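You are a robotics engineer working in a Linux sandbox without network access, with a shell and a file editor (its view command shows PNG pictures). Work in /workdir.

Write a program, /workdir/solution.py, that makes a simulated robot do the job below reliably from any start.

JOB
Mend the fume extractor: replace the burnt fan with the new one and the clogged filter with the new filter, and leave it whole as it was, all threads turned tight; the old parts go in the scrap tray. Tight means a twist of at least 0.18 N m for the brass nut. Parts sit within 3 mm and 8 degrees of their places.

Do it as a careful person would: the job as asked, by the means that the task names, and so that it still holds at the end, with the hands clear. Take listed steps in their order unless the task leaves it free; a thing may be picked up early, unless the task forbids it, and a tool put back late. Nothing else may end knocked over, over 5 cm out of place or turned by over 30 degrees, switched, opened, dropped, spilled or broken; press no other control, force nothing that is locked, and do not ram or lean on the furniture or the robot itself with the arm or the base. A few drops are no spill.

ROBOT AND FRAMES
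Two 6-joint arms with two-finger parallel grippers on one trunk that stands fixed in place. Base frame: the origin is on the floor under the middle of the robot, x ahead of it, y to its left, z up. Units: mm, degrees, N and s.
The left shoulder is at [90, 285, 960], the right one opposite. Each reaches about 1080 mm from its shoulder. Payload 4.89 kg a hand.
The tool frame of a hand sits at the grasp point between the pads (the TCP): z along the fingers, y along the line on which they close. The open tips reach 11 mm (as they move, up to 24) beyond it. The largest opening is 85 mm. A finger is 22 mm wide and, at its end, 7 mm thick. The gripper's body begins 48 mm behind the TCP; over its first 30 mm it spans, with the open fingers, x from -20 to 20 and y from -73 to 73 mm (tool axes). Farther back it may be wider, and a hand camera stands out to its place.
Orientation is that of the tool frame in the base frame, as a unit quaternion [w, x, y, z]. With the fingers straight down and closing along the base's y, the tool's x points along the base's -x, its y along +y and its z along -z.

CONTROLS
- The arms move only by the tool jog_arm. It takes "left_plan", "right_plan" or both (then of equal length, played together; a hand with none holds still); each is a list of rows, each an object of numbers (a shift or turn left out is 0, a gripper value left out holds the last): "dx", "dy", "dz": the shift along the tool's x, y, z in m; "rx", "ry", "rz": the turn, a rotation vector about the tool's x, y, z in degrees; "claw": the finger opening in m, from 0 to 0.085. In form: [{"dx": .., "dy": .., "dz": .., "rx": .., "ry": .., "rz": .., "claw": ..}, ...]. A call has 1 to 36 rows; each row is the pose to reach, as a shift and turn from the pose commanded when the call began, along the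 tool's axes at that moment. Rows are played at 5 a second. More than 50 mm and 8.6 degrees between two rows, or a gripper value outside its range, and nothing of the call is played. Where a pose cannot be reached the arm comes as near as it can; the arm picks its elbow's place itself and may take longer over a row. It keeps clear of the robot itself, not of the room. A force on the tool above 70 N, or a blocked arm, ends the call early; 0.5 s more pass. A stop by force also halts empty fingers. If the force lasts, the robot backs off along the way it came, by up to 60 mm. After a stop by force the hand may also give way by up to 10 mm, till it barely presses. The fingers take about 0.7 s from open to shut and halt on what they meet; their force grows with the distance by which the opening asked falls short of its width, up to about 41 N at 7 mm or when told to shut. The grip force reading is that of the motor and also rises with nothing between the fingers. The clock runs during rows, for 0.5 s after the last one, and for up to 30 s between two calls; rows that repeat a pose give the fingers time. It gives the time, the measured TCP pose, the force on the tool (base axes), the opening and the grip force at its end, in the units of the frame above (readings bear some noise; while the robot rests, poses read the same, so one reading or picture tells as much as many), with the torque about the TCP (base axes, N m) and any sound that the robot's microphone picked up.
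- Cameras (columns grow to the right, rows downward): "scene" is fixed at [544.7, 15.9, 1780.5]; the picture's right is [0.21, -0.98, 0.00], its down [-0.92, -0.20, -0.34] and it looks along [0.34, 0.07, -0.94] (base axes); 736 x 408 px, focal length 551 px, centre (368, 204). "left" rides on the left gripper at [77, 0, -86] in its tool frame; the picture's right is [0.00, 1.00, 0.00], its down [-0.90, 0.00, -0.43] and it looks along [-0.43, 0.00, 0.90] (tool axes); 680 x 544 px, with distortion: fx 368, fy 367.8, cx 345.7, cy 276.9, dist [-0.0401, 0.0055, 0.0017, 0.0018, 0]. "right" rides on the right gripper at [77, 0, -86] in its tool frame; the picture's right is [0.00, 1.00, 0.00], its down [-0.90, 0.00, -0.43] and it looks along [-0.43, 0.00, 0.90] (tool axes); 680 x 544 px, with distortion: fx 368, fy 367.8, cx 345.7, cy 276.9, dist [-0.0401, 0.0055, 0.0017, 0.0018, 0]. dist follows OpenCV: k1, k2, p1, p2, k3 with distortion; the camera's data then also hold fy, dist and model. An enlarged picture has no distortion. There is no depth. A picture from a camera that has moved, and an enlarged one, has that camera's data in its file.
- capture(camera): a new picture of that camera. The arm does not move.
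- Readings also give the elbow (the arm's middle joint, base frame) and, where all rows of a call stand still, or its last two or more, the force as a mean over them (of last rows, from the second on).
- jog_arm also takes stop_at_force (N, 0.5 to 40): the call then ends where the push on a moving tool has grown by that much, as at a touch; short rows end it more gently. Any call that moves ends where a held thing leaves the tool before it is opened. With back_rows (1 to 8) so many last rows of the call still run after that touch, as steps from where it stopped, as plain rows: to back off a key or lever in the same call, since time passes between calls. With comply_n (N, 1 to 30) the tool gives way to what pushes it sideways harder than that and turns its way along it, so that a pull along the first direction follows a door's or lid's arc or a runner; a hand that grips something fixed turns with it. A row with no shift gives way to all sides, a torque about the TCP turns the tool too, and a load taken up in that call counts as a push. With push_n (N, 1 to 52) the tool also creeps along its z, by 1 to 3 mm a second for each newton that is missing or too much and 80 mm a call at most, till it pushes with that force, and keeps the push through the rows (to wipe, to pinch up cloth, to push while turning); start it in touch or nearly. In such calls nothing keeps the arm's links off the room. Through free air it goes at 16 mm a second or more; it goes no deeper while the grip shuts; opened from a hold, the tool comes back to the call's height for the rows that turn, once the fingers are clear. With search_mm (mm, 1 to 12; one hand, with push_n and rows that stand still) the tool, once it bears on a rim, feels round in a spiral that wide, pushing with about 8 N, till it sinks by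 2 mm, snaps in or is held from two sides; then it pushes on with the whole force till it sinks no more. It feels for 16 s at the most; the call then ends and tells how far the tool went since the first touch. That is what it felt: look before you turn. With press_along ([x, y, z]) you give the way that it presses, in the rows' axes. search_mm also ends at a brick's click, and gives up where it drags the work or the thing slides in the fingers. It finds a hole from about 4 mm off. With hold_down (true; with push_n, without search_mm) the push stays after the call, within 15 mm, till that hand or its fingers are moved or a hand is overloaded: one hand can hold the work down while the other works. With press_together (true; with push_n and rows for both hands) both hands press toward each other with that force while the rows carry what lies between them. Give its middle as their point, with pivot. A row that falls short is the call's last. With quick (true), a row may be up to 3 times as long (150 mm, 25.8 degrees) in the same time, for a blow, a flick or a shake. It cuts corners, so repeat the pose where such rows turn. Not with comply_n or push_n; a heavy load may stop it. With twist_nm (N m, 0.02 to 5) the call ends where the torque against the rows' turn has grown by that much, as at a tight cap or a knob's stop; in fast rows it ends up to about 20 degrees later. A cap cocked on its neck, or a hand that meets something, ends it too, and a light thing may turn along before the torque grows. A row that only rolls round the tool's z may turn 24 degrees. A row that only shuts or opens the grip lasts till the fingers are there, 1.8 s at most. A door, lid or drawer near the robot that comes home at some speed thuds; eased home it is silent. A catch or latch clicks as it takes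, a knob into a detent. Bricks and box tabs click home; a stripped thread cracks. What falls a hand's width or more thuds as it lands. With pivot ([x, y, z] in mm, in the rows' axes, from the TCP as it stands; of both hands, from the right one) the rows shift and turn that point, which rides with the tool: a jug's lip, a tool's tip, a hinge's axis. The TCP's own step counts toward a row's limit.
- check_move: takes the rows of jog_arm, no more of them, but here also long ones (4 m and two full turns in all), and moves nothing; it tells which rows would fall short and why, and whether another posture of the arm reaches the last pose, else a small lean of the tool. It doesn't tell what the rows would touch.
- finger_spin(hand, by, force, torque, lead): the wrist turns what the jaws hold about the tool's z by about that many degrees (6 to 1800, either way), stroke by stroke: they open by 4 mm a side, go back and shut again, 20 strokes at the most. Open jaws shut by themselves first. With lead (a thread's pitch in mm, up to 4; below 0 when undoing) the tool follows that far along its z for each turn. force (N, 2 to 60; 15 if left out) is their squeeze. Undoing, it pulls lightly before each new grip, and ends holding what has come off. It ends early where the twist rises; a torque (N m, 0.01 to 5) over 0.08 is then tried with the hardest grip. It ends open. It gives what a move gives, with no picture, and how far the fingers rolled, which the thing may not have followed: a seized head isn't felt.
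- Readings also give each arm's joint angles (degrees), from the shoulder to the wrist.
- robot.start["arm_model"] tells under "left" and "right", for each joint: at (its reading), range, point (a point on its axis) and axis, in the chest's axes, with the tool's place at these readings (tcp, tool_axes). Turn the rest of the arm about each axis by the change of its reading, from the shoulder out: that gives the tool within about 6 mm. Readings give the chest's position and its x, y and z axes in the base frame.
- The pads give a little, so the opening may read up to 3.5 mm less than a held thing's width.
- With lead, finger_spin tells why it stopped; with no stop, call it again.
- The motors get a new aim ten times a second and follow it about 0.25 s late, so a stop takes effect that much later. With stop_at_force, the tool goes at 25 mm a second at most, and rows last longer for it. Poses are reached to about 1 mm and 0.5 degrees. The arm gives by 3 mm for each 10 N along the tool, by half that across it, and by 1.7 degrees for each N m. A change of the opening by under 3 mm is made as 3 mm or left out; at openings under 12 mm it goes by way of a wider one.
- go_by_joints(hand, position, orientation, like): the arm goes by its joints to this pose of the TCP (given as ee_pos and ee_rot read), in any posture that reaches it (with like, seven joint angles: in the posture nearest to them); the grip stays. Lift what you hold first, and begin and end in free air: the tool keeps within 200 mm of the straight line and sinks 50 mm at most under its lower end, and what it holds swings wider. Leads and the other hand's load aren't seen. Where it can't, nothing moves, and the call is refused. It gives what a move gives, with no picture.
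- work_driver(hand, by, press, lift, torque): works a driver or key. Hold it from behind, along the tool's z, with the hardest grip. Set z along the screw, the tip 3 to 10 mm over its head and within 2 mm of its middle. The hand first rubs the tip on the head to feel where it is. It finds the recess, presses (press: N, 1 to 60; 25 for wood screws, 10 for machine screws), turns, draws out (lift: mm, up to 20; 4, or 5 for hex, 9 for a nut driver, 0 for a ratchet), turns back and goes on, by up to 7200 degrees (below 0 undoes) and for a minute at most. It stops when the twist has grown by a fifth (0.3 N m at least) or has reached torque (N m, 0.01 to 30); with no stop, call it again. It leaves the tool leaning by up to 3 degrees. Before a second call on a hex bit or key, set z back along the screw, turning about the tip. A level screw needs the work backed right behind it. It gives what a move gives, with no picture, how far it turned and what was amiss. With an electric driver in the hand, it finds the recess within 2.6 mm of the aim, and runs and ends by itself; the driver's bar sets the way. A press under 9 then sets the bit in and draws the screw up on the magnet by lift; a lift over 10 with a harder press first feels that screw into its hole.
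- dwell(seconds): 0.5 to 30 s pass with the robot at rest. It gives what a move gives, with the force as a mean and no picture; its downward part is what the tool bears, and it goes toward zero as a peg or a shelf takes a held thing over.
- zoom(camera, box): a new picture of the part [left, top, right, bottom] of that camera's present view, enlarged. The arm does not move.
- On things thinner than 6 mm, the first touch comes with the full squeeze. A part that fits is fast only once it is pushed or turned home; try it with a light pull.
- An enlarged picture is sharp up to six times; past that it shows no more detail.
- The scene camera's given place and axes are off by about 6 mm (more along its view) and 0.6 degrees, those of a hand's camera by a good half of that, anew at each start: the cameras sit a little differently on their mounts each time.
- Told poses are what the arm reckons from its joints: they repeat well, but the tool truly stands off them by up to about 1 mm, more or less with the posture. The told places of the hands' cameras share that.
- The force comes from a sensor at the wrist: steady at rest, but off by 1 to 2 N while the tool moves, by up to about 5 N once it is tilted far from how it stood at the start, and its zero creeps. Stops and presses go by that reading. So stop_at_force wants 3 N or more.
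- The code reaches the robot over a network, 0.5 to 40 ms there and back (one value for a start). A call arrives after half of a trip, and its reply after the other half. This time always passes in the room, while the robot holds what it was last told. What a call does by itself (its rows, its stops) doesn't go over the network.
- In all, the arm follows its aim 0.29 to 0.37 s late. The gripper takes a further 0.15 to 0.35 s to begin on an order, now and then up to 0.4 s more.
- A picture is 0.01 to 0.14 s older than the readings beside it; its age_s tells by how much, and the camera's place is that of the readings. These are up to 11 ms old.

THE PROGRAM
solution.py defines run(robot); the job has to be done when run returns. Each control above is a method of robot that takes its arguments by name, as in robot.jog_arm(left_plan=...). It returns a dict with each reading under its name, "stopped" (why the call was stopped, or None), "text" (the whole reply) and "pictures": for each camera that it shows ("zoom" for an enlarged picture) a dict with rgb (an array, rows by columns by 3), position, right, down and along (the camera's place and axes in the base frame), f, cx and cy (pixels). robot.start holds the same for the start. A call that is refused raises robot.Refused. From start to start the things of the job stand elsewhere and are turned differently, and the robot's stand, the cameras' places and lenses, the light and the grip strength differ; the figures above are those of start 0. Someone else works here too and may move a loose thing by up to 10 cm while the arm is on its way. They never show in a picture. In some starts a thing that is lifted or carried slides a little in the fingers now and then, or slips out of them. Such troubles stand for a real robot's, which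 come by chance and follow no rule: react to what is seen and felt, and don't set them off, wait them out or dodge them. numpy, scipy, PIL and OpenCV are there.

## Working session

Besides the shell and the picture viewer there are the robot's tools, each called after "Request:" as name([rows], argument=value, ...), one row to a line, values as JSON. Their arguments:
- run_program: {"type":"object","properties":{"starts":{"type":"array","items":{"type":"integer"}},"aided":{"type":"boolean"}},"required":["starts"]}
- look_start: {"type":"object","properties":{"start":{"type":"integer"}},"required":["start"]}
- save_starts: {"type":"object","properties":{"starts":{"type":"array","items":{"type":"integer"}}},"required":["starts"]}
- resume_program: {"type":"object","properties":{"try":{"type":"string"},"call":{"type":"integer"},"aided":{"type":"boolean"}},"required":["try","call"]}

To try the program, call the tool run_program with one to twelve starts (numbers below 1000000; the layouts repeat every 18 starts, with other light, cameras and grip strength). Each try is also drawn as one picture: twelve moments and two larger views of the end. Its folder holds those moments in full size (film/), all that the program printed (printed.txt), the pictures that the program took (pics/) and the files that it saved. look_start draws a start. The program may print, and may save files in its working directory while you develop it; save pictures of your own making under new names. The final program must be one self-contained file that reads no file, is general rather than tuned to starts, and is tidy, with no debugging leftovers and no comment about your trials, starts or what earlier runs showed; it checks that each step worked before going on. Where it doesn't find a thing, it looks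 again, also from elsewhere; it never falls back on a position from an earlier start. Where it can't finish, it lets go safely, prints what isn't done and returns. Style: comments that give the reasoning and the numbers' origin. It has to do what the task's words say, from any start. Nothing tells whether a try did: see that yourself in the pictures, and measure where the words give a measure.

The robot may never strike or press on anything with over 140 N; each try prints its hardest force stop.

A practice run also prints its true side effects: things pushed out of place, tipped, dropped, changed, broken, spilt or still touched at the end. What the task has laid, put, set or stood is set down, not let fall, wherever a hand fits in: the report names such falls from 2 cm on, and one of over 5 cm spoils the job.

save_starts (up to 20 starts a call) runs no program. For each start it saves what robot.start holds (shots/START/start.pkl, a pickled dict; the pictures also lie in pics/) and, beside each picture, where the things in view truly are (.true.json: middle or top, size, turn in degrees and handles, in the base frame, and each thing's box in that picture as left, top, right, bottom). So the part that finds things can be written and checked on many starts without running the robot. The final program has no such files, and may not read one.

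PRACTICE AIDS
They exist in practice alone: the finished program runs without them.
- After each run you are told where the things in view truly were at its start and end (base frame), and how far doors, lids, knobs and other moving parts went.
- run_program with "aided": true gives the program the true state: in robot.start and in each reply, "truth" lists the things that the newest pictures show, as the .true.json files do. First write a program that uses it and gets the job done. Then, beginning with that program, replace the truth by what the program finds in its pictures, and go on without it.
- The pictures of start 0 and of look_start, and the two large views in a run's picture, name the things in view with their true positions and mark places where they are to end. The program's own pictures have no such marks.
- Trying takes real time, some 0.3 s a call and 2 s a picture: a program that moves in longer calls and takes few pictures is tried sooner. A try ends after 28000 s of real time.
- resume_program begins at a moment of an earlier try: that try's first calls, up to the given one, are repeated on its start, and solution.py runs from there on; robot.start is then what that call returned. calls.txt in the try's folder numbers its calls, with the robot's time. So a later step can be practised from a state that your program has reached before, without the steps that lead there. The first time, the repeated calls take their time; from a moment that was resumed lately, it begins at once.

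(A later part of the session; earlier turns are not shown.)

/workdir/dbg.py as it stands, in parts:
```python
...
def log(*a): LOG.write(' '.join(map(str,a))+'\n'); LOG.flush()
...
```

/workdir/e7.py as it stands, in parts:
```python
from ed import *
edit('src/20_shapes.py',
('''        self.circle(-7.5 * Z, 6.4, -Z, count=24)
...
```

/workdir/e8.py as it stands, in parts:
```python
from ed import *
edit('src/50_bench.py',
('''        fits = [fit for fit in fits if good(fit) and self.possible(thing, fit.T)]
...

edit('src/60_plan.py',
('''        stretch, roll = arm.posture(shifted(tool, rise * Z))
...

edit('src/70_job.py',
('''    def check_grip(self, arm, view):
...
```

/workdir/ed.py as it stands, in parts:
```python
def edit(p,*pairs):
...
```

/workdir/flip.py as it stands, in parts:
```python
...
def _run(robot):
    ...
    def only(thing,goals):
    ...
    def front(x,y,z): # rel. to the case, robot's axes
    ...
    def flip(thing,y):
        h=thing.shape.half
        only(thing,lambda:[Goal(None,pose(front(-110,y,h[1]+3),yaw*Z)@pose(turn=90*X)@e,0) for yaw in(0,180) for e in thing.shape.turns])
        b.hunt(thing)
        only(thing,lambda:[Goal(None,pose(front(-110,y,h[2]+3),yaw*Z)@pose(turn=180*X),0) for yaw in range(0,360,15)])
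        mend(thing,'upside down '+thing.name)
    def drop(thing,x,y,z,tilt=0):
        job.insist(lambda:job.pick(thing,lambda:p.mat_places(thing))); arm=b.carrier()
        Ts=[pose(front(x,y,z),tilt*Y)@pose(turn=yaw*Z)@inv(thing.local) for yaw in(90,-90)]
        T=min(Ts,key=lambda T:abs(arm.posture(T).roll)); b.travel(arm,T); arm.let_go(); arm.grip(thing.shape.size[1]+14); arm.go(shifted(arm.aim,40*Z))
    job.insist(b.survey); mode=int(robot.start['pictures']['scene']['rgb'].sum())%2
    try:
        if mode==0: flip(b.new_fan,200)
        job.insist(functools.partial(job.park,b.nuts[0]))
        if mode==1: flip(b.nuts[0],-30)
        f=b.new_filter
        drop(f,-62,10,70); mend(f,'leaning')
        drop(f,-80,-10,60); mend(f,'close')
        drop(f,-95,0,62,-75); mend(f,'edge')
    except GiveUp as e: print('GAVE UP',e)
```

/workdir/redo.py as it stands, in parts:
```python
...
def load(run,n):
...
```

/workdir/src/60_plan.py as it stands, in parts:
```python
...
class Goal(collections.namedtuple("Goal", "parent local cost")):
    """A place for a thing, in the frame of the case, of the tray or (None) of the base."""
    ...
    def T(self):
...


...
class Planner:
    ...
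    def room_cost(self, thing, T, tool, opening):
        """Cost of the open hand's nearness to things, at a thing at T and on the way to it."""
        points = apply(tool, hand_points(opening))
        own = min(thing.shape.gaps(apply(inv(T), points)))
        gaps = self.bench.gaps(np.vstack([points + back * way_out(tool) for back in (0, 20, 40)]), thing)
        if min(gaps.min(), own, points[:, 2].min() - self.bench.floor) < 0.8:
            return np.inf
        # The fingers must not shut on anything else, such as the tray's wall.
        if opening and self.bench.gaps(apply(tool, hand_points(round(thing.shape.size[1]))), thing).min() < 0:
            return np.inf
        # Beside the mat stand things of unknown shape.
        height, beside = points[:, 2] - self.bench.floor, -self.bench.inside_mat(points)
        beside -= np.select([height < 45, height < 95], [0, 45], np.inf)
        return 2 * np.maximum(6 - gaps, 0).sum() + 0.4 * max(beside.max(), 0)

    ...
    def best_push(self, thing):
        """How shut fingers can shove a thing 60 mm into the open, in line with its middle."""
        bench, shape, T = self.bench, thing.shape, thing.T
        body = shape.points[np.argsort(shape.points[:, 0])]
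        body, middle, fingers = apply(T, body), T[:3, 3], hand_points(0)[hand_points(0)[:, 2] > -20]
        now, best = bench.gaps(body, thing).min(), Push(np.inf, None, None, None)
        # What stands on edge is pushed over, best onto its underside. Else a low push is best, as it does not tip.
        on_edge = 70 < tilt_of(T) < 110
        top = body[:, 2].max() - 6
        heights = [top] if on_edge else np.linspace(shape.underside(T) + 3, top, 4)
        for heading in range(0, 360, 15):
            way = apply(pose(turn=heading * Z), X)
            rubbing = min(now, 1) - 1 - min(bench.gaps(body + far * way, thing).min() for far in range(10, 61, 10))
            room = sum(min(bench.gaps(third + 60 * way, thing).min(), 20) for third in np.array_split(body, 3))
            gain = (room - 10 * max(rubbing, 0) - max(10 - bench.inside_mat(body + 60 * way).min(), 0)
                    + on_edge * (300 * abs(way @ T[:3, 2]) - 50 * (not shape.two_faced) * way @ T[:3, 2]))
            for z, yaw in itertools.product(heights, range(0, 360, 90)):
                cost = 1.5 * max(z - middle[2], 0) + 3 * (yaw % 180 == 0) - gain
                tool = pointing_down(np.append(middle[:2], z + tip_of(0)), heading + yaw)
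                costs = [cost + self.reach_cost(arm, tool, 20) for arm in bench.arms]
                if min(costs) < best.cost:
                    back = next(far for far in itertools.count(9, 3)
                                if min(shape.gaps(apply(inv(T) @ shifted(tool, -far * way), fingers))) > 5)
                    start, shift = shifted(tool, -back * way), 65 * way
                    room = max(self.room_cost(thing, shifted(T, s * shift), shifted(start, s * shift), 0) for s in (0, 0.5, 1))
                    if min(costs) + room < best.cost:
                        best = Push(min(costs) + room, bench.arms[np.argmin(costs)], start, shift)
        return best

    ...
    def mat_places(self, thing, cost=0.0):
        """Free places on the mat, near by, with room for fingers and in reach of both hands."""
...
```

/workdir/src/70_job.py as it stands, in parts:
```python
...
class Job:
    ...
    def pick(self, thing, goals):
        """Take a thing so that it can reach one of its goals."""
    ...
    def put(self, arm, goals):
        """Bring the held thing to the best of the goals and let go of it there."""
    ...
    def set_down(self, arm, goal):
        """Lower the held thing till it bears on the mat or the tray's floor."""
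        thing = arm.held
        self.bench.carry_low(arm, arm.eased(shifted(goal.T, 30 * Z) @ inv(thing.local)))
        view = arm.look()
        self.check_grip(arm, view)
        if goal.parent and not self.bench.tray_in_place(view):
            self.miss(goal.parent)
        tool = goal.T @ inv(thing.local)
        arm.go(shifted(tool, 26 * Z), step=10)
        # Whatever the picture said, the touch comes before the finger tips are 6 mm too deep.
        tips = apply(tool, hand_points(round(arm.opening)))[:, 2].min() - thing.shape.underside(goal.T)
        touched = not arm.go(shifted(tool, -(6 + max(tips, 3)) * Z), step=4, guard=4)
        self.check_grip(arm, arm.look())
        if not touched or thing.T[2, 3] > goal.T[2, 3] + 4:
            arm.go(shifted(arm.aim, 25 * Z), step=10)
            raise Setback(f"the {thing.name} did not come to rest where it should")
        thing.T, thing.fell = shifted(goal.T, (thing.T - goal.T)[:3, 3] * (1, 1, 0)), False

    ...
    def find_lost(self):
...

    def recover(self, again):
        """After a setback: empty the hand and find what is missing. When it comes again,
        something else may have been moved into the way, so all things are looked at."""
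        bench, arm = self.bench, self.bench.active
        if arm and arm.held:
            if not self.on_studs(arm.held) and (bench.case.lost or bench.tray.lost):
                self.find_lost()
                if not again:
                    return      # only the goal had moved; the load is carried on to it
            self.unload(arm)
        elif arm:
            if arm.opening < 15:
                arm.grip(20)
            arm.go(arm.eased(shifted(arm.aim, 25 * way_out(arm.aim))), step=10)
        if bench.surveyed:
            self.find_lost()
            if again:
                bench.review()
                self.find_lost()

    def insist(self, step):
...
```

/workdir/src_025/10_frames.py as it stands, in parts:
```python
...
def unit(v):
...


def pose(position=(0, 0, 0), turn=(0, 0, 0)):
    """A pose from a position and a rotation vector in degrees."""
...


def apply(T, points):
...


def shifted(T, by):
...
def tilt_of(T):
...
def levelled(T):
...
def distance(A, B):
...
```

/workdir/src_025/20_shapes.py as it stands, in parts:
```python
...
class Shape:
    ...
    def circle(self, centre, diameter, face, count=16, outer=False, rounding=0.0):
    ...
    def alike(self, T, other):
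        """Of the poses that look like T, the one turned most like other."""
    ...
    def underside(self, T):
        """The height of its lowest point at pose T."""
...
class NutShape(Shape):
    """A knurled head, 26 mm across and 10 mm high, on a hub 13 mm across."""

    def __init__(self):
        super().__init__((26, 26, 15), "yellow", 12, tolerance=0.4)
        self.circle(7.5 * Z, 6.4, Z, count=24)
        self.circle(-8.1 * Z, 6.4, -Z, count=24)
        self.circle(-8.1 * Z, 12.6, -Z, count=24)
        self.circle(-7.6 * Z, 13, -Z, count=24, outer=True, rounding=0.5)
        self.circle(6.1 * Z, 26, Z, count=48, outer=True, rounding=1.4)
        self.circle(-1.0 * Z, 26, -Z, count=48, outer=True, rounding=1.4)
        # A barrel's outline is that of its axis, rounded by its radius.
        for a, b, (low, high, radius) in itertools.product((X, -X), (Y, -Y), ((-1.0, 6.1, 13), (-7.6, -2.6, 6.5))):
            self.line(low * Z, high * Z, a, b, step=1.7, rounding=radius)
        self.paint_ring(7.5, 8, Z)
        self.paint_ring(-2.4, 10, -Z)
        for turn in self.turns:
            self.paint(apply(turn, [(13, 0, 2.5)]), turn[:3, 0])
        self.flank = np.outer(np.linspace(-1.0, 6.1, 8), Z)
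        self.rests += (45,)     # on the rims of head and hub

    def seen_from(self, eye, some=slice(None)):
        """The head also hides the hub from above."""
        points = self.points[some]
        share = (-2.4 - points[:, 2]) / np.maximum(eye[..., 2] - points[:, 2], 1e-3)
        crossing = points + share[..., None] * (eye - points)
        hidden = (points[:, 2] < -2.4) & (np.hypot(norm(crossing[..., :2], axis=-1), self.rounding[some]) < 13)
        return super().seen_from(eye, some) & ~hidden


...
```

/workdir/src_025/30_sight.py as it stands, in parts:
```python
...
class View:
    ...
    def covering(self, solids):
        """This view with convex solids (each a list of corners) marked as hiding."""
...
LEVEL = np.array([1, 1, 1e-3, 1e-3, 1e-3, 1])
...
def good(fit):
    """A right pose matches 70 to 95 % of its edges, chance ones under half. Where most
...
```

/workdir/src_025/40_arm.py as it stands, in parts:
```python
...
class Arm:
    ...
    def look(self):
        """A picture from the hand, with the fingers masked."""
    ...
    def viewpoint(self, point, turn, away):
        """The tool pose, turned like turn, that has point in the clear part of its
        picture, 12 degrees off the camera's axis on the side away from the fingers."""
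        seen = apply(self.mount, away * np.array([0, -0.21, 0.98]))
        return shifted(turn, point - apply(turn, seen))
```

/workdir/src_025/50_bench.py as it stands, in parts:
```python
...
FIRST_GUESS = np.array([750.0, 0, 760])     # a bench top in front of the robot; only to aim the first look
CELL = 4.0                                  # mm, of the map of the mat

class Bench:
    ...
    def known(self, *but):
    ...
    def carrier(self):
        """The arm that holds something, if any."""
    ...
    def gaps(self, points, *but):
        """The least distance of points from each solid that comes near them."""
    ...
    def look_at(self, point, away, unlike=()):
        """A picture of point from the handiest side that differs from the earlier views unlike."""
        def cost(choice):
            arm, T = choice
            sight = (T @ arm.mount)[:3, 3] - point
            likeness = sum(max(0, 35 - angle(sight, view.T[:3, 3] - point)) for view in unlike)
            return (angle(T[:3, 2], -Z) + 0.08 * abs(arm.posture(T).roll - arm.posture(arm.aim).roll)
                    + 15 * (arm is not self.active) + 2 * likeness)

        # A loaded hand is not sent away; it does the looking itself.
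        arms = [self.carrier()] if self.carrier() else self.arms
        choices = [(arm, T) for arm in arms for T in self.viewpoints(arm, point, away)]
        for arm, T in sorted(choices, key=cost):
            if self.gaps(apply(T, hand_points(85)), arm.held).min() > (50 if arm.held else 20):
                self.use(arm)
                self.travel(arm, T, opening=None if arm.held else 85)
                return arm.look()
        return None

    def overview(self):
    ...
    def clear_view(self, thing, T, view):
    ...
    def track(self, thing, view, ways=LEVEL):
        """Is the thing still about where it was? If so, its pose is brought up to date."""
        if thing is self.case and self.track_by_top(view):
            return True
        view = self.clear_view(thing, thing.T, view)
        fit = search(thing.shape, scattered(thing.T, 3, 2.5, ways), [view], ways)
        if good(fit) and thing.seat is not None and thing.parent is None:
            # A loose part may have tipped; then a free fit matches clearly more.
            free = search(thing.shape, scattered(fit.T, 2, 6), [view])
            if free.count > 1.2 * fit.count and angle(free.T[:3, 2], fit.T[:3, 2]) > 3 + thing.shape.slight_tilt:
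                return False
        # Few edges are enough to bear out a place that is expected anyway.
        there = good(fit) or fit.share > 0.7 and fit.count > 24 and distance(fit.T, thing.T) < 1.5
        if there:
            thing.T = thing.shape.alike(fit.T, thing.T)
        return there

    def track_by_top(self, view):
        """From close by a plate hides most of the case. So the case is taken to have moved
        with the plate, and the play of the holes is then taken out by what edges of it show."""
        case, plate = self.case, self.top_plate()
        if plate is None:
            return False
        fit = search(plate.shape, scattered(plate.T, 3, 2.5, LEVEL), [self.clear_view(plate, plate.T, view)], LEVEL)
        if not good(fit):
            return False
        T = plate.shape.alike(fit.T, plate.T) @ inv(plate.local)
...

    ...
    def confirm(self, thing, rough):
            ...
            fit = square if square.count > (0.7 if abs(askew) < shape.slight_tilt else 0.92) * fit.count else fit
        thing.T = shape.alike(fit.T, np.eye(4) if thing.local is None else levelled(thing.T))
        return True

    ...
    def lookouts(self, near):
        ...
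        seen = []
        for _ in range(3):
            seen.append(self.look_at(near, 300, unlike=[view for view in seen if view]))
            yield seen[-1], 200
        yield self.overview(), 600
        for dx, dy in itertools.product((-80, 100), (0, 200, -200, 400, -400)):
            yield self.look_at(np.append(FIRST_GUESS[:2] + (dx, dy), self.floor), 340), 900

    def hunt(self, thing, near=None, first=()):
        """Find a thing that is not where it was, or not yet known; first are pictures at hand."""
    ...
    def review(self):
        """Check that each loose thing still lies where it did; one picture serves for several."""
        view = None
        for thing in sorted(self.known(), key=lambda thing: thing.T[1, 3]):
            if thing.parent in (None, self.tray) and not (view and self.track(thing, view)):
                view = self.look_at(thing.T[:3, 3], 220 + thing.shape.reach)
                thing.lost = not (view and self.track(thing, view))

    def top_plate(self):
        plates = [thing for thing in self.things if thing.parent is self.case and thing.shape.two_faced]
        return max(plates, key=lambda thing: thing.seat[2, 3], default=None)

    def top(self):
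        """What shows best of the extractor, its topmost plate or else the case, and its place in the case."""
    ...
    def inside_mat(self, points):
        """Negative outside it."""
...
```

View /workdir/view/a.png

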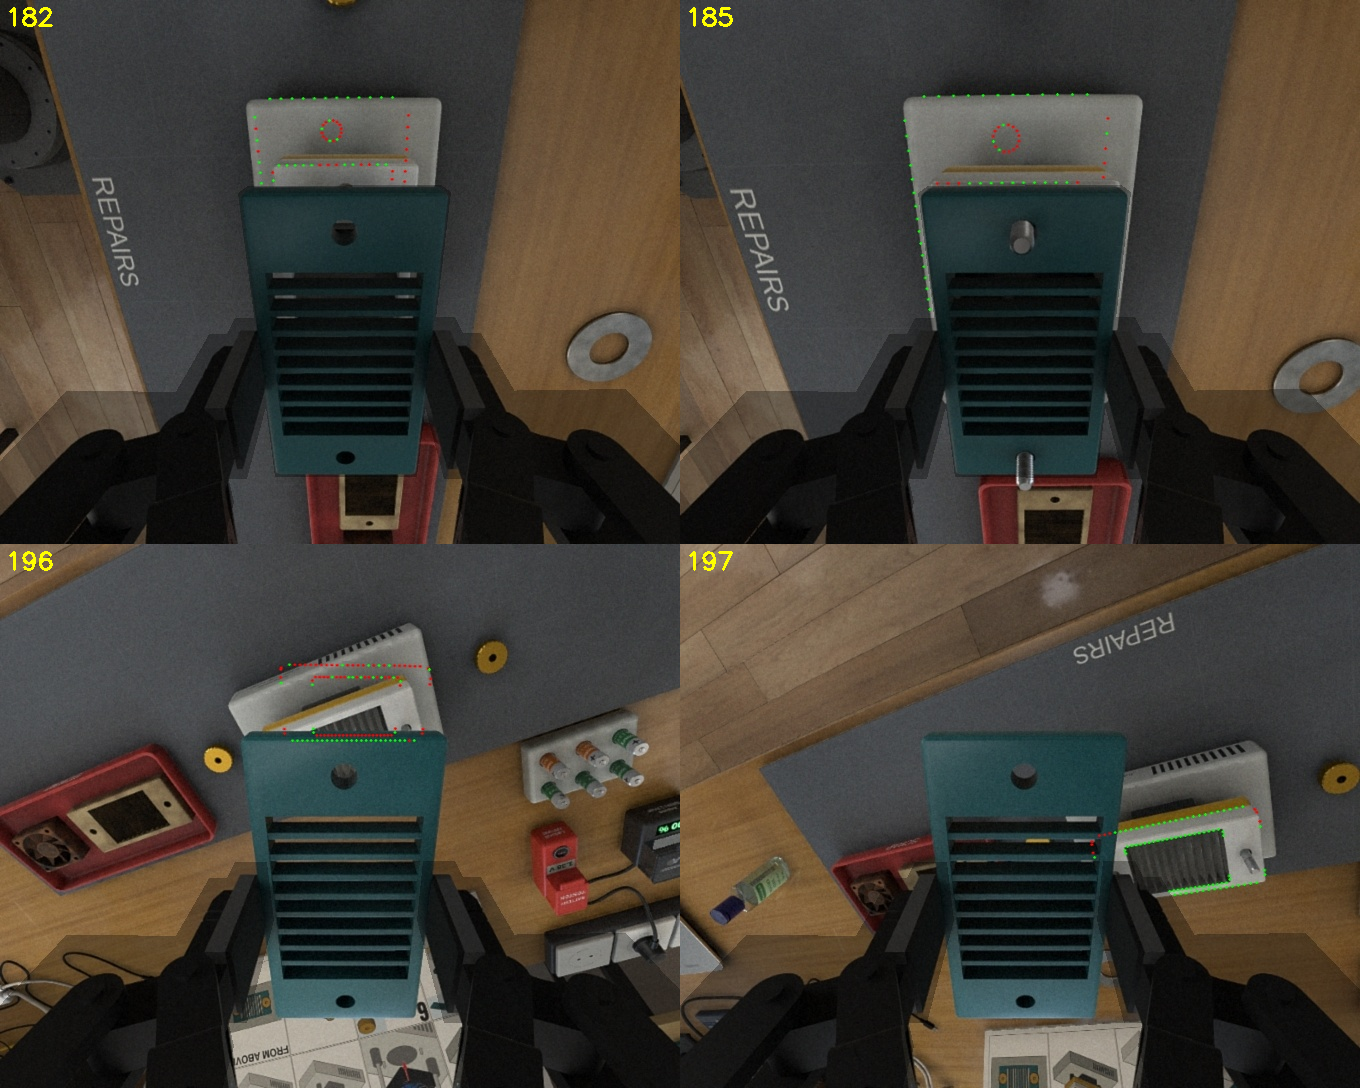

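```bash
cd /workdir && cat runs/027_start*/log.txt | grep track_by_top | awk '{c=$3; for(i=1;i<=NF;i++){if($i ~ /^n[0-9]+$/) n=substr($i,2)}; bad=($0 ~ /BAD/)?"BAD":"ok"; k=c" "bad" "int(n/20)*20; h[k]++} END{for(k in h) print k,h[k]}' | sort -k1,1 -k2,2 -k3,3n | tr '\n' ';'; echo; f=runs/027_start1017/log.txt; for n in $(grep -n -E '!!!!!.*(not where|cannot be)' $f | cut -d: -f1); do sed -n "$((n-3)),$((n))p" $f | cut -c1-150; done; grep -A4 'PUSH second nut cost -60.0 left . 683' $f | cut -c1-220
```

```text
tan ok 120 1;tan ok 140 8;tan ok 160 1;teal BAD 0 2;teal ok 40 21;teal ok 60 45;teal ok 80 42;teal ok 100 32;teal ok 120 17;teal ok 140 9;teal ok 160 1;white BAD 0 1;white BAD 20 5;white ok 40 1;white ok 140 1;white ok 160 1;yellow BAD 0 3;yellow BAD 20 3;yellow ok 100 1;yellow ok 120 9;yellow ok 140 8;
679s r creep [843.5 -10.  788.8] w 38.0 F [-2.9, -3.0, 1.3] G 0.1  
680s r straddle [844.1 -11.1 787.7] w 38.0 F [-2.9, -3.3, 1.6] G 0.0  
   #86 track yellow 26 [841.7   3.  769. ] y37.4 t180.0 s0.49 n60 c0.97 q0.46 BAD | from [841.7   3.2 769. ]
!!!!! Trying again: the second nut is not where it was.
   #140 track white 112 [840.3 425.3 769.7] y65.5 t0.3 s1.00 n98 c1.00 q1.00  | from [840.5 425.6 769.5]
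  plan second nut cost 77.4 left 38 lean 45 7.9s
   #141 track yellow 26 [833.5 -11.2 769. ] y26.9 t180.0 s0.48 n59 c0.99 q0.47 BAD | from [833.1 -11.8 769. ]
!!!!! Trying again: the second nut is not where it was.
   #159 track white 112 [840.4 425.  769.7] y65.5 t0.4 s1.00 n100 c1.00 q1.00  | from [840.5 425.3 769.5]
  plan second nut cost 76.1 right 38 lean 45 7.2s
   #160 track yellow 26 [833.7 -11.1 769.7] y64.4 t180.0 s0.50 n61 c1.00 q0.48 BAD | from [832.5 -12.6 769.7]
!!!!! Trying again: the second nut is not where it was.
1076s r grip [ 722.8 -110.9  790.9] w 25.2 F [-0.1, -2.4, 1.2] G 38.7  
1078s r lift [ 722.6 -110.8  805.6] w 25.2 F [-0.5, -2.6, 0.4] G 39.0  
   #192 check_grip yellow 26 [-2.6  0.2 22.6] y-89.5 t125.5 s1.00 n53 c0.95 q0.80  | from [-2.7 -0.1 23. ]
!!!!! Trying again: the second nut cannot be put anywhere as it is held.
  PUSH second nut cost -60.0 left [ 683.8 -136.2  788.4] y150.0 t180.0 [32.5 56.3  0. ] 0.3s
1361s l shove [ 683.9 -135.5  788.4] w 0.0 F [-0.5, -0.8, 1.3] G 30.7  
1363s l shove [ 691.3 -123.   788.2] w 0.0 F [-0.4, -0.7, 0.9] G 31.0 stopped in row 7 (left hand): the force on the tool changed  
1364s l shove [ 688.  -128.7  788.6] w 0.0 F [-0.8, -0.2, 0.8] G 30.9  
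1367s l shove [ 687.8 -128.4  833.3] w 0.0 F [-0.5, -0.3, 0.5] G 30.6  
```

```bash
cd /workdir && python crop.py 027_start1017 86 141 160 148; cat crop.py | head -20
```

```text
# crop.py run n.. : enlarged crops round the saved BAD searches' first pose
from redo import *
tiles=[]
for n in sys.argv[2:]:
    shape,poses,views,ways=load(sys.argv[1],n)
    for v in views:
        u,w=v.project(np.median(poses[:,:3,3],0)[None])[0].astype(int)
        im=np.pad(v.image.astype('u1'),((80,80),(80,80),(0,0)))[w+20:w+140,u+20:u+140]
        tiles.append(cv2.resize(np.clip(im*1.5,0,255).astype('u1'),None,fx=4,fy=4,interpolation=cv2.INTER_CUBIC))
sheet(tiles)Traceback (most recent call last):
  File "/workdir/crop.py", line 5, in <module>
    shape,poses,views,ways=load(sys.argv[1],n)
                           ~~~~^^^^^^^^^^^^^^^
  File "/workdir/redo.py", line 10, in load
    colour,size,poses,vs,ways=pickle.load(open(f'{run}/s{int(n):03d}.pkl','rb'))
                                          ~~~~^^^^^^^^^^^^^^^^^^^^^^^^^^^^^^^^^
FileNotFoundError: [Errno 2] No such file or directory: '/workdir/runs/027_start1017/s148.pkl'
```

View /workdir/view/a.png

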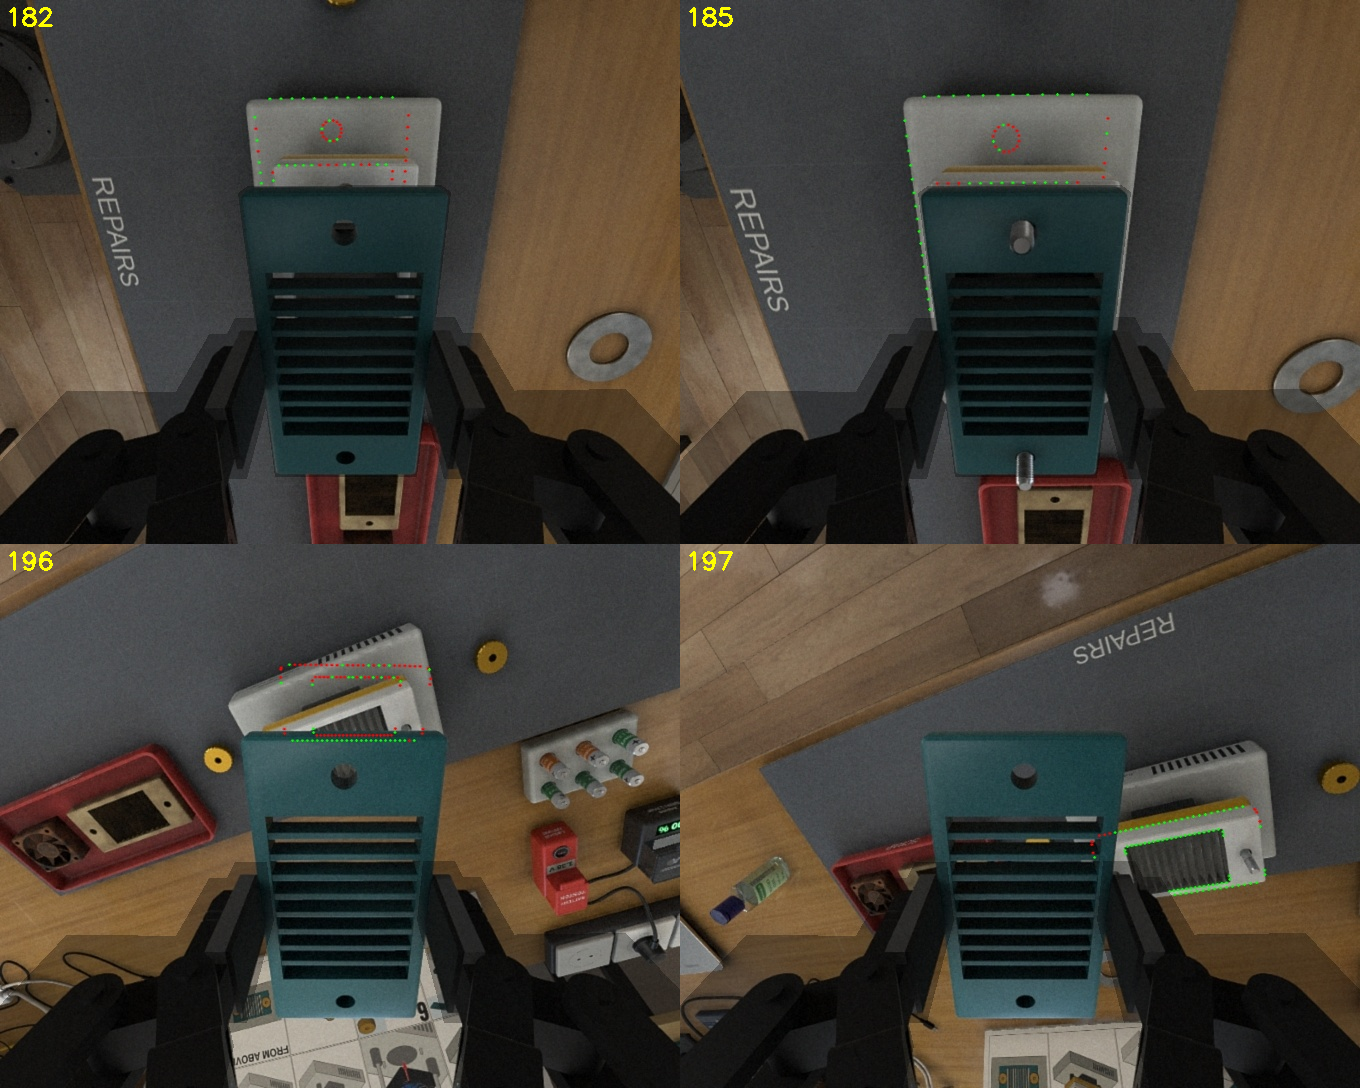

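```bash
cd /workdir && cat > cj.py <<'E'
# cj.py run n.. : enlarged crop round the overlay dots of sNNN.jpg, raw beside it if pickled -> view/a.png
import sys,cv2,numpy as np,glob,pickle,os
run=glob.glob('runs/'+sys.argv[1]+'*')[0]; tiles=[]
for n in sys.argv[2:]:
    im=cv2.imread(f'{run}/s{int(n):03d}.jpg')[:,:680]
    g=(im[...,1].astype(int)-np.maximum(im[...,0],im[...,2]))>120
    ys,xs=np.nonzero(g); cx,cy=int(np.median(xs)),int(np.median(ys)); r=55
    ims=[im]
    p=f'{run}/s{int(n):03d}.pkl'
    if os.path.exists(p): ims.append(pickle.load(open(p,'rb'))[3][0]['image'][...,::-1])
    for i in ims:
        c=np.pad(i,((r,r),(r,r),(0,0)))[cy:cy+2*r,cx:cx+2*r]; tiles.append(cv2.resize(c,None,fx=3,fy=3,interpolation=cv2.INTER_CUBIC))
cv2.imwrite('view/a.png',np.hstack(tiles))
E
python cj.py 027_start1017 86 141
```

```text
(no output)
```

View /workdir/view/a.png

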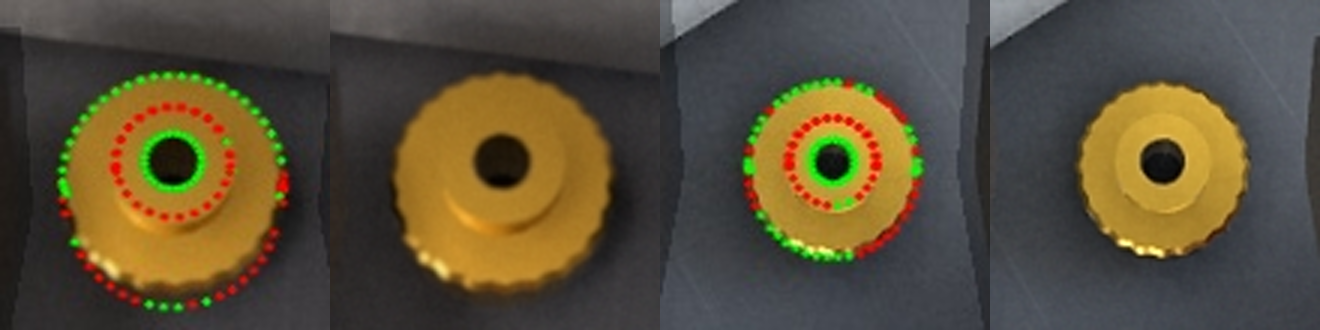

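```bash
cd /workdir && python - <<'E'
from ed import *
edit('src/20_shapes.py',
("""on a hub 13 mm across.""","""on a hub 13.5 mm across."""),
("""        self.circle(-8.1 * Z, 12.6, -Z, count=24)
        self.circle(-7.6 * Z, 13, -Z, count=24, outer=True, rounding=0.5)
""","""        self.circle(-7.6 * Z, 13.5, -Z, count=16, outer=True, rounding=0.5)
"""),
("(-7.6, -2.6, 6.5)","(-7.6, -2.6, 6.7)"))
edit('src/40_arm.py',
('''        """The tool pose, turned like turn, that has point in the clear part of its
        picture, 12 degrees off the camera's axis on the side away from the fingers."""
        seen = apply(self.mount, away * np.array([0, -0.21, 0.98]))
''','''        """The tool pose, turned like turn, that has point in the clear part of its picture:
        12 degrees off the camera's axis, away from the fingers, and 30 aside of a load."""
        seen = apply(self.mount, away * unit(np.array([0.58 if self.held else 0, -0.21, 1])))
'''))
edit('src/50_bench.py',
("""                return arm.look()
        return None
""","""                return arm.look().covering([apply(arm.held.T, arm.held.shape.corners)] if arm.held else [])
        return None
"""),
("""        there = good(fit) or fit.share > 0.7 and fit.count > 24 and distance(fit.T, thing.T) < 1.5
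""","""        there = good(fit) or fit.share > 0.7 and fit.count > 24 and distance(fit.T, thing.T) < 1.5
        there = there and (thing is not self.case or distance(fit.T, thing.T) < NUDGE)
"""),
("""        case, plate = self.case, self.top_plate()
        if plate is None:
            return False
""","""        case, plate, arm = self.case, self.top_plate(), self.carrier()
        if plate is None or arm and arm.held.shape.two_faced:       # a held plate hides it in turn
            return False
"""),
("""[self.clear_view(plate, plate.T, view)], LEVEL)
        if not good(fit):
""","""[self.clear_view(plate, plate.T, view)], LEVEL)
        if not good(fit) or distance(fit.T, plate.T) > NUDGE:
"""),
("""CELL = 4.0 ""","""NUDGE = 12.0                                # mm; if the case seems to have moved more, it is looked for afresh
CELL = 4.0 """),
("""        thing.T = shape.alike(fit.T, np.eye(4) if thing.local is None else levelled(thing.T))
""","""        # A nut is too small to show its height well; nearly on the mat is on it.
        above = shape.underside(fit.T) - self.floor
        if shape.round and abs(above) < 2.5:
            fit = fit._replace(T=shifted(fit.T, -above * Z))
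        thing.T = shape.alike(fit.T, np.eye(4) if thing.local is None else levelled(thing.T))
"""),
('''        view = None
        for thing in sorted(self.known(), key=lambda thing: thing.T[1, 3]):
            if thing.parent in (None, self.tray) and not (view and self.track(thing, view)):
                view = self.look_at(thing.T[:3, 3], 220 + thing.shape.reach)
                thing.lost = not (view and self.track(thing, view))
''','''        view = None
        for thing in sorted(self.known(), key=lambda thing: thing.T[1, 3]):
            covered = self.gaps(thing.T[:3, 3] + np.outer(range(0, 40, 4), Z), thing).min() < 0
            if thing.parent in (None, self.tray) and not covered and not (view and self.track(thing, view)):
                view = self.look_at(thing.T[:3, 3], 220 + thing.shape.reach)
                if not (view and self.track(thing, view)):
                    # It may be hidden by something that fell. That matters only when its turn comes.
                    with contextlib.suppress(GiveUp):
                        self.hunt(thing)
                    thing.lost = False
'''))
edit('src/60_plan.py',
("""        if min(gaps.min(), own, points[:, 2].min() - self.bench.floor) < 0.8:
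""","""        # Once it is held, the pads may as well touch the mat 3 mm before it does.
        ground = self.bench.floor - 3 * (thing.parent in self.bench.arms)
        if min(gaps.min(), own, points[:, 2].min() - ground) < 0.8:
"""),
("""max(10 - bench.inside_mat(body + 60 * way).min(), 0)""","""max(35 - bench.inside_mat(body + 60 * way).min(), 0)"""),
("""                cost = 1.5 * max(z - middle[2], 0) + 3 * (yaw % 180 == 0) - gain
""","""                # The fingers' sides are upright; their backs slope and would press it down.
                cost = 1.5 * max(z - middle[2], 0) + 10 * (yaw % 180 > 0) - gain
"""))
edit('src/70_job.py',
("""                bench.review()
                self.find_lost()
""","""                bench.review()
"""),
("goal.T[2, 3] + 4:","goal.T[2, 3] + 5:"))
E
grep -n "covered" -B3 -A10 src/50_bench.py | head -5; python t6.py 027_start1017 2>&1 | tail -12 | cut -c1-160
```

```text
321-        """Check that each loose thing still lies where it did; one picture serves for several."""
322-        view = None
323-        for thing in sorted(self.known(), key=lambda thing: thing.T[1, 3]):
324:            covered = self.gaps(thing.T[:3, 3] + np.outer(range(0, 40, 4), Z), thing).min() < 0
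325:            if thing.parent in (None, self.tray) and not covered and not (view and self.track(thing, view)):
1017 63 [816.2 234.6 770.4] y1.4 t0.0 s0.81 n129 c0.97 ([817.0, 235.0, 769.0], 39.0, 0) 3.8s
1017 93 [841.4   3.  769.8] y11.2 t180.0 s0.78 n144 c0.99 ([842.0, 3.0, 769.0], 164.0, 180) 3.8s
1017 111 [858.9   3.3 769.8] y-14.3 t180.0 s0.83 n154 c0.96 ([859.0, 3.0, 769.0], 165.0, 180) 3.8s
1017 129 [833.8 -11.2 769.8] y-25.3 t180.0 s0.78 n144 c0.99 ([834.0, -11.0, 769.0], 165.0, 180) 3.8s
1017 167 [833.5 -11.  769.8] y114.7 t180.0 s0.75 n140 c0.97 ([834.0, -11.0, 769.0], 165.0, 180) 3.7s
1017 189 [722.3 -96.5 775.3] y1.7 t90.0 s0.85 n134 c0.84 ([723.0, -96.0, 775.0], -179.0, 90) 3.6s
1017 199 [ 724.1 -121.2  769.8] y141.4 t180.0 s0.84 n156 c0.98 ([725.0, -121.0, 769.0], 139.0, 180) 3.8s
1017 235 [ 697.3 -104.9  769.8] y-18.6 t180.0 s0.78 n145 c0.98 ([698.0, -105.0, 769.0], 138.0, 180) 3.6s
1017 287 [ 700.4 -107.6  769.8] y-91.3 t180.0 s0.81 n150 c0.97 ([701.0, -107.0, 769.0], 139.0, 180) 3.6s
1017 294 [ 703.6 -102.6  769.8] y-67.3 t180.0 s0.82 n151 c0.97 ([704.0, -102.0, 769.0], 138.0, 180) 3.7s
```

```bash
cd /workdir && python - <<'E'
from ed import *
edit('src/50_bench.py',
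("""            covered = self.gaps(thing.T[:3, 3] + np.outer(range(0, 40, 4), Z), thing).min() < 0
""","""            above = thing.T[:3, 3] + np.outer(range(0, 40, 4), Z)
            covered = thing.seat is not None and self.gaps(above, thing).min() < 0
"""))
edit('flip.py',
("""        only(thing,lambda:[Goal(None,pose(front(-110,y,h[1]+3),yaw*Z)@pose(turn=90*X)@e,0) for yaw in(0,180) for e in thing.shape.turns])
""","""        spots=lambda:{tuple(g.T[:2,3].round()) for g in p.mat_places(thing)}
        only(thing,lambda:[Goal(None,pose((*s,b.floor+h[1]+3),yaw*Z)@pose(turn=90*X)@e,0) for s in spots() for yaw in(0,180) for e in thing.shape.turns])
"""),
("""        only(thing,lambda:[Goal(None,pose(front(-110,y,h[2]+3),yaw*Z)@pose(turn=180*X),0) for yaw in range(0,360,15)])
""","""        for _ in range(3):
            if 45<tilt_of(thing.T)<135:
                try: job.pick(thing,lambda:[Goal(None,pose((*s,b.floor+h[2]+2),yaw*Z)@pose(turn=180*X),0) for s in spots() for yaw in range(0,360,30)]); job.put(b.carrier(),[Goal(None,pose((*s,b.floor+h[2]+2),yaw*Z)@pose(turn=180*X),0) for s in spots() for yaw in range(0,360,30)])
                except Setback as e: log('>>>>> setup',e); job.recover(False)
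"""),
("""        if mode==0: flip(b.new_fan,200)
""",""),
("        if mode==1: flip","        flip"),
("drop(f,-62,10,70)","drop(f,-62,10,112)"))
E
./build.sh dbg.py inj.py flip.py
```

```text
2089 solution.py
```

Request:
run_program(starts=[1010,1011,1013,1014], aided=true)

```text
start 1010: the program ran to its end; ended at 992 s after 388 calls; force stops 0; side effects: none; picture: runs/028_start1010/film.png
truly, at the start (base frame, mm): new fan middle [802.0, 176.0, 772.0], turned 106.0 degrees; fan duct middle [867.0, 50.0, 825.0], turned -90.0 degrees; new filter middle [917.0, 257.0, 770.0], turned -79.0 degrees; intake grille middle [867.0, 50.0, 853.0], turned -90.0 degrees; brass nut middle [867.0, 95.0, 866.0], turned -90.0 degrees; brass nut middle [867.0, 5.0, 866.0], turned -90.0 degrees; clogged filter middle [867.0, 50.0, 840.0], turned -90.0 degrees; scrap top [887.0, -220.0, 766.0], turned -90.0 degrees
truly, at the end (base frame, mm): new fan middle [802.0, 176.0, 772.0], turned 106.0 degrees; fan duct middle [867.0, 50.0, 825.0], turned -90.0 degrees; new filter middle [760.0, -52.0, 770.0], turned -90.0 degrees; intake grille middle [867.0, 50.0, 853.0], turned -90.0 degrees; brass nut middle [761.0, 53.0, 769.0], turned -58.0 degrees; brass nut middle [867.0, 5.0, 866.0], turned -90.0 degrees; burnt fan middle [867.0, 50.0, 808.0], turned -90.0 degrees; clogged filter middle [867.0, 50.0, 840.0], turned -90.0 degrees; scrap top [887.0, -220.0, 766.0], turned -90.0 degrees; extractor case middle [867.0, 50.0, 816.0], turned -90.0 degrees; project board middle [832.0, 50.0, 756.0], turned -90.0 degrees; scrap tray middle [887.0, -220.0, 774.0], turned -90.0 degrees; large steel washer middle [1078.0, -52.0, 752.0], turned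 -90.0 degrees; rechargeable battery middle [987.0, 229.0, 778.0], turned 95.0 degrees; blue press top middle [831.0, -443.0, 850.0], turned to 0.0 degrees (shut 0.0, open 20.0); gel bottle cap middle [831.0, -443.0, 836.0], turned 154.0 degrees
truly, parts that move: blue press top turns from 0 (shut) to 20 (open) degrees: 0 at the start, 0 to 0 on the way, 0 at the end; test button slides from 0 (shut) to 2 (open) mm: -0 at the start, -0 to -0 on the way, -0 at the end
Trying again: no grip on the new filter was free.
Trying again: no grip on the new filter was free.
Trying again: no grip on the new filter was free.
Trying again: no grip on the new filter was free.

start 1011: the program ran to its end; ended at 920 s after 362 calls; force stops 0; side effects: none; picture: runs/028_start1011/film.png
truly, at the start (base frame, mm): new fan middle [809.0, 113.0, 772.0], turned -162.0 degrees; fan duct middle [817.0, -50.0, 825.0], turned -90.0 degrees; new filter middle [840.0, 274.0, 770.0], turned 57.0 degrees; intake grille middle [817.0, -50.0, 853.0], turned -90.0 degrees; brass nut middle [817.0, -5.0, 866.0], turned -90.0 degrees; brass nut middle [817.0, -95.0, 866.0], turned -90.0 degrees; burnt fan middle [817.0, -50.0, 808.0], turned -90.0 degrees; clogged filter middle [817.0, -50.0, 840.0], turned -90.0 degrees; scrap top [837.0, -320.0, 766.0], turned -90.0 degrees; project board middle [782.0, -50.0, 756.0], turned -90.0 degrees; extractor case middle [817.0, -50.0, 816.0], turned -90.0 degrees
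truly, at the end (base frame, mm): new fan middle [809.0, 113.0, 772.0], turned -162.0 degrees; fan duct middle [817.0, -50.0, 825.0], turned -90.0 degrees; new filter middle [741.0, -50.0, 770.0], turned -90.0 degrees; intake grille middle [817.0, -50.0, 853.0], turned -90.0 degrees; brass nut middle [817.0, -5.0, 866.0], turned -90.0 degrees; brass nut middle [711.0, -155.0, 769.0], turned -9.0 degrees; burnt fan middle [817.0, -50.0, 808.0], turned -90.0 degrees; clogged filter middle [817.0, -50.0, 840.0], turned -90.0 degrees; scrap top [837.0, -320.0, 766.0], turned -90.0 degrees; extractor case middle [817.0, -50.0, 816.0], turned -90.0 degrees; project board middle [782.0, -50.0, 756.0], turned -90.0 degrees; scrap tray middle [837.0, -320.0, 774.0], turned -90.0 degrees; large steel washer middle [1028.0, -151.0, 752.0], turned -90.0 degrees; battery rack middle [955.0, 165.0, 761.0], turned -90.0 degrees; rechargeable battery middle [937.0, 201.0, 778.0], turned 21.0 degrees; rechargeable battery middle [973.0, 201.0, 778.0], turned -90.0 degrees
truly, parts that move: blue press top turns from 0 (shut) to 20 (open) degrees: 0 at the start, 0 to 0 on the way, 0 at the end; test button slides from 0 (shut) to 2 (open) mm: -0 at the start, -0 to -0 on the way, -0 at the end; battery tester lid turns from 0 (shut) to 125 (open) degrees: -0 at the start, -0 to -0 on the way, -0 at the end; battery charger lid turns from 0 (shut) to 125 (open) degrees: -0 at the start, -0 to -0 on the way, -0 at the end
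Trying again: no grip on the new filter was free.

start 1013: the program ran to its end; ended at 1302 s after 503 calls; force stops 0; side effects: none; picture: runs/028_start1013/film.png
truly, at the start (base frame, mm): new fan middle [616.0, 80.0, 772.0], turned 22.0 degrees; fan duct middle [717.0, 0.0, 825.0], turned -90.0 degrees; new filter middle [613.0, 246.0, 770.0], turned 124.0 degrees; intake grille middle [717.0, 0.0, 853.0], turned -90.0 degrees; brass nut middle [717.0, 45.0, 866.0], turned -90.0 degrees; brass nut middle [717.0, -45.0, 866.0], turned -90.0 degrees; burnt fan middle [717.0, 0.0, 808.0], turned -90.0 degrees; clogged filter middle [717.0, 0.0, 840.0], turned -90.0 degrees; scrap top [737.0, -270.0, 766.0], turned -90.0 degrees; rechargeable battery middle [837.0, 251.0, 778.0], turned 21.0 degrees; rechargeable battery middle [837.0, 215.0, 778.0], turned 58.0 degrees; rechargeable battery middle [837.0, 179.0, 778.0], turned 95.0 degrees; extractor case middle [717.0, 0.0, 816.0], turned -90.0 degrees; blue press top middle [681.0, -493.0, 850.0], turned to 0.0 degrees (shut 0.0, open 20.0); project board middle [682.0, 0.0, 756.0], turned -90.0 degrees; gel bottle cap middle [681.0, -493.0, 836.0], turned 154.0 degrees
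truly, at the end (base frame, mm): new fan middle [606.0, 178.0, 772.0], turned 8.0 degrees; fan duct middle [717.0, 0.0, 825.0], turned -90.0 degrees; new filter middle [641.0, 1.0, 770.0], turned -90.0 degrees; intake grille middle [717.0, 0.0, 853.0], turned -90.0 degrees; brass nut middle [717.0, 45.0, 866.0], turned -90.0 degrees; brass nut middle [627.0, -151.0, 769.0], turned -33.0 degrees; burnt fan middle [717.0, 0.0, 808.0], turned -90.0 degrees; clogged filter middle [717.0, 0.0, 840.0], turned -90.0 degrees; scrap top [737.0, -270.0, 766.0], turned -90.0 degrees; extractor case middle [717.0, 0.0, 816.0], turned -90.0 degrees; project board middle [682.0, 0.0, 756.0], turned -90.0 degrees; rechargeable battery middle [837.0, 179.0, 778.0], turned 95.0 degrees; rechargeable battery middle [837.0, 215.0, 778.0], turned 58.0 degrees; scrap tray middle [737.0, -270.0, 774.0], turned -90.0 degrees; rechargeable battery middle [873.0, 179.0, 778.0], turned -16.0 degrees; battery rack middle [855.0, 215.0, 761.0], turned -90.0 degrees
truly, parts that move: blue press top turns from 0 (shut) to 20 (open) degrees: 0 at the start, 0 to 0 on the way, 0 at the end
Trying again: the first nut slipped out of the fingers.
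Trying again: the first nut slipped out of the fingers.
Trying again: no grip on the first nut was free.
Trying again: the first nut is not where it was.
Trying again: no grip on the new filter was free.
Trying again: no grip on the new filter was free.

start 1014: the program ran to its end; ended at 1387 s after 575 calls; force stops 0; side effects: none; picture: runs/028_start1014/film.png
truly, at the start (base frame, mm): new fan middle [551.0, -93.0, 772.0], turned 2.0 degrees; fan duct middle [667.0, -100.0, 825.0], turned -90.0 degrees; new filter middle [579.0, 83.0, 770.0], turned -97.0 degrees; intake grille middle [667.0, -100.0, 853.0], turned -90.0 degrees; brass nut middle [667.0, -55.0, 866.0], turned -90.0 degrees; brass nut middle [667.0, -145.0, 866.0], turned -90.0 degrees; burnt fan middle [667.0, -100.0, 808.0], turned -90.0 degrees; clogged filter middle [667.0, -100.0, 840.0], turned -90.0 degrees; scrap top [687.0, -370.0, 766.0], turned -90.0 degrees; blue press top middle [631.0, -593.0, 850.0], turned to 0.0 degrees (shut 0.0, open 20.0); gel bottle cap middle [631.0, -593.0, 836.0], turned 154.0 degrees; hand gel bottle middle [631.0, -593.0, 794.0], turned 154.0 degrees; scrap tray middle [687.0, -370.0, 774.0], turned -90.0 degrees; extractor case middle [667.0, -100.0, 816.0], turned -90.0 degrees; rechargeable battery middle [787.0, 79.0, 778.0], turned 95.0 degrees; rechargeable battery middle [787.0, 115.0, 778.0], turned 58.0 degrees
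truly, at the end (base frame, mm): new fan middle [527.0, -62.0, 772.0], turned 44.0 degrees; fan duct middle [668.0, -100.0, 825.0], turned -89.0 degrees; new filter middle [566.0, -265.0, 770.0], turned -89.0 degrees; intake grille middle [668.0, -100.0, 853.0], turned -89.0 degrees; brass nut middle [663.0, 202.0, 769.0], turned 131.0 degrees; brass nut middle [668.0, -145.0, 866.0], turned -88.0 degrees; burnt fan middle [668.0, -100.0, 808.0], turned -89.0 degrees; clogged filter middle [668.0, -100.0, 840.0], turned -89.0 degrees; scrap top [687.0, -370.0, 766.0], turned -90.0 degrees; scrap tray middle [687.0, -370.0, 774.0], turned -90.0 degrees; extractor case middle [668.0, -100.0, 816.0], turned -89.0 degrees; project board middle [632.0, -100.0, 756.0], turned -90.0 degrees; blue press top middle [631.0, -593.0, 850.0], turned to 0.0 degrees (shut 0.0, open 20.0); gel bottle cap middle [631.0, -593.0, 836.0], turned 154.0 degrees; large steel washer middle [878.0, -202.0, 752.0], turned -90.0 degrees; hand gel bottle middle [631.0, -593.0, 794.0], turned 154.0 degrees
truly, parts that move: blue press top turns from 0 (shut) to 20 (open) degrees: 0 at the start, 0 to 0 on the way, 0 at the end; test button slides from 0 (shut) to 2 (open) mm: -0 at the start, -0 to -0 on the way, -0 at the end
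Trying again: the right arm did not arrive: stopped in row 3 (right hand): the arm was blocked (forearm on something outside); the commanded pose is now the measured one.
Trying again: something was in the hand's way.
Trying again: no grip on the new filter was free.
Trying again: no grip on the new filter was free.
Trying again: no grip on the new filter was free.
Trying again: no grip on the new filter was free.
```

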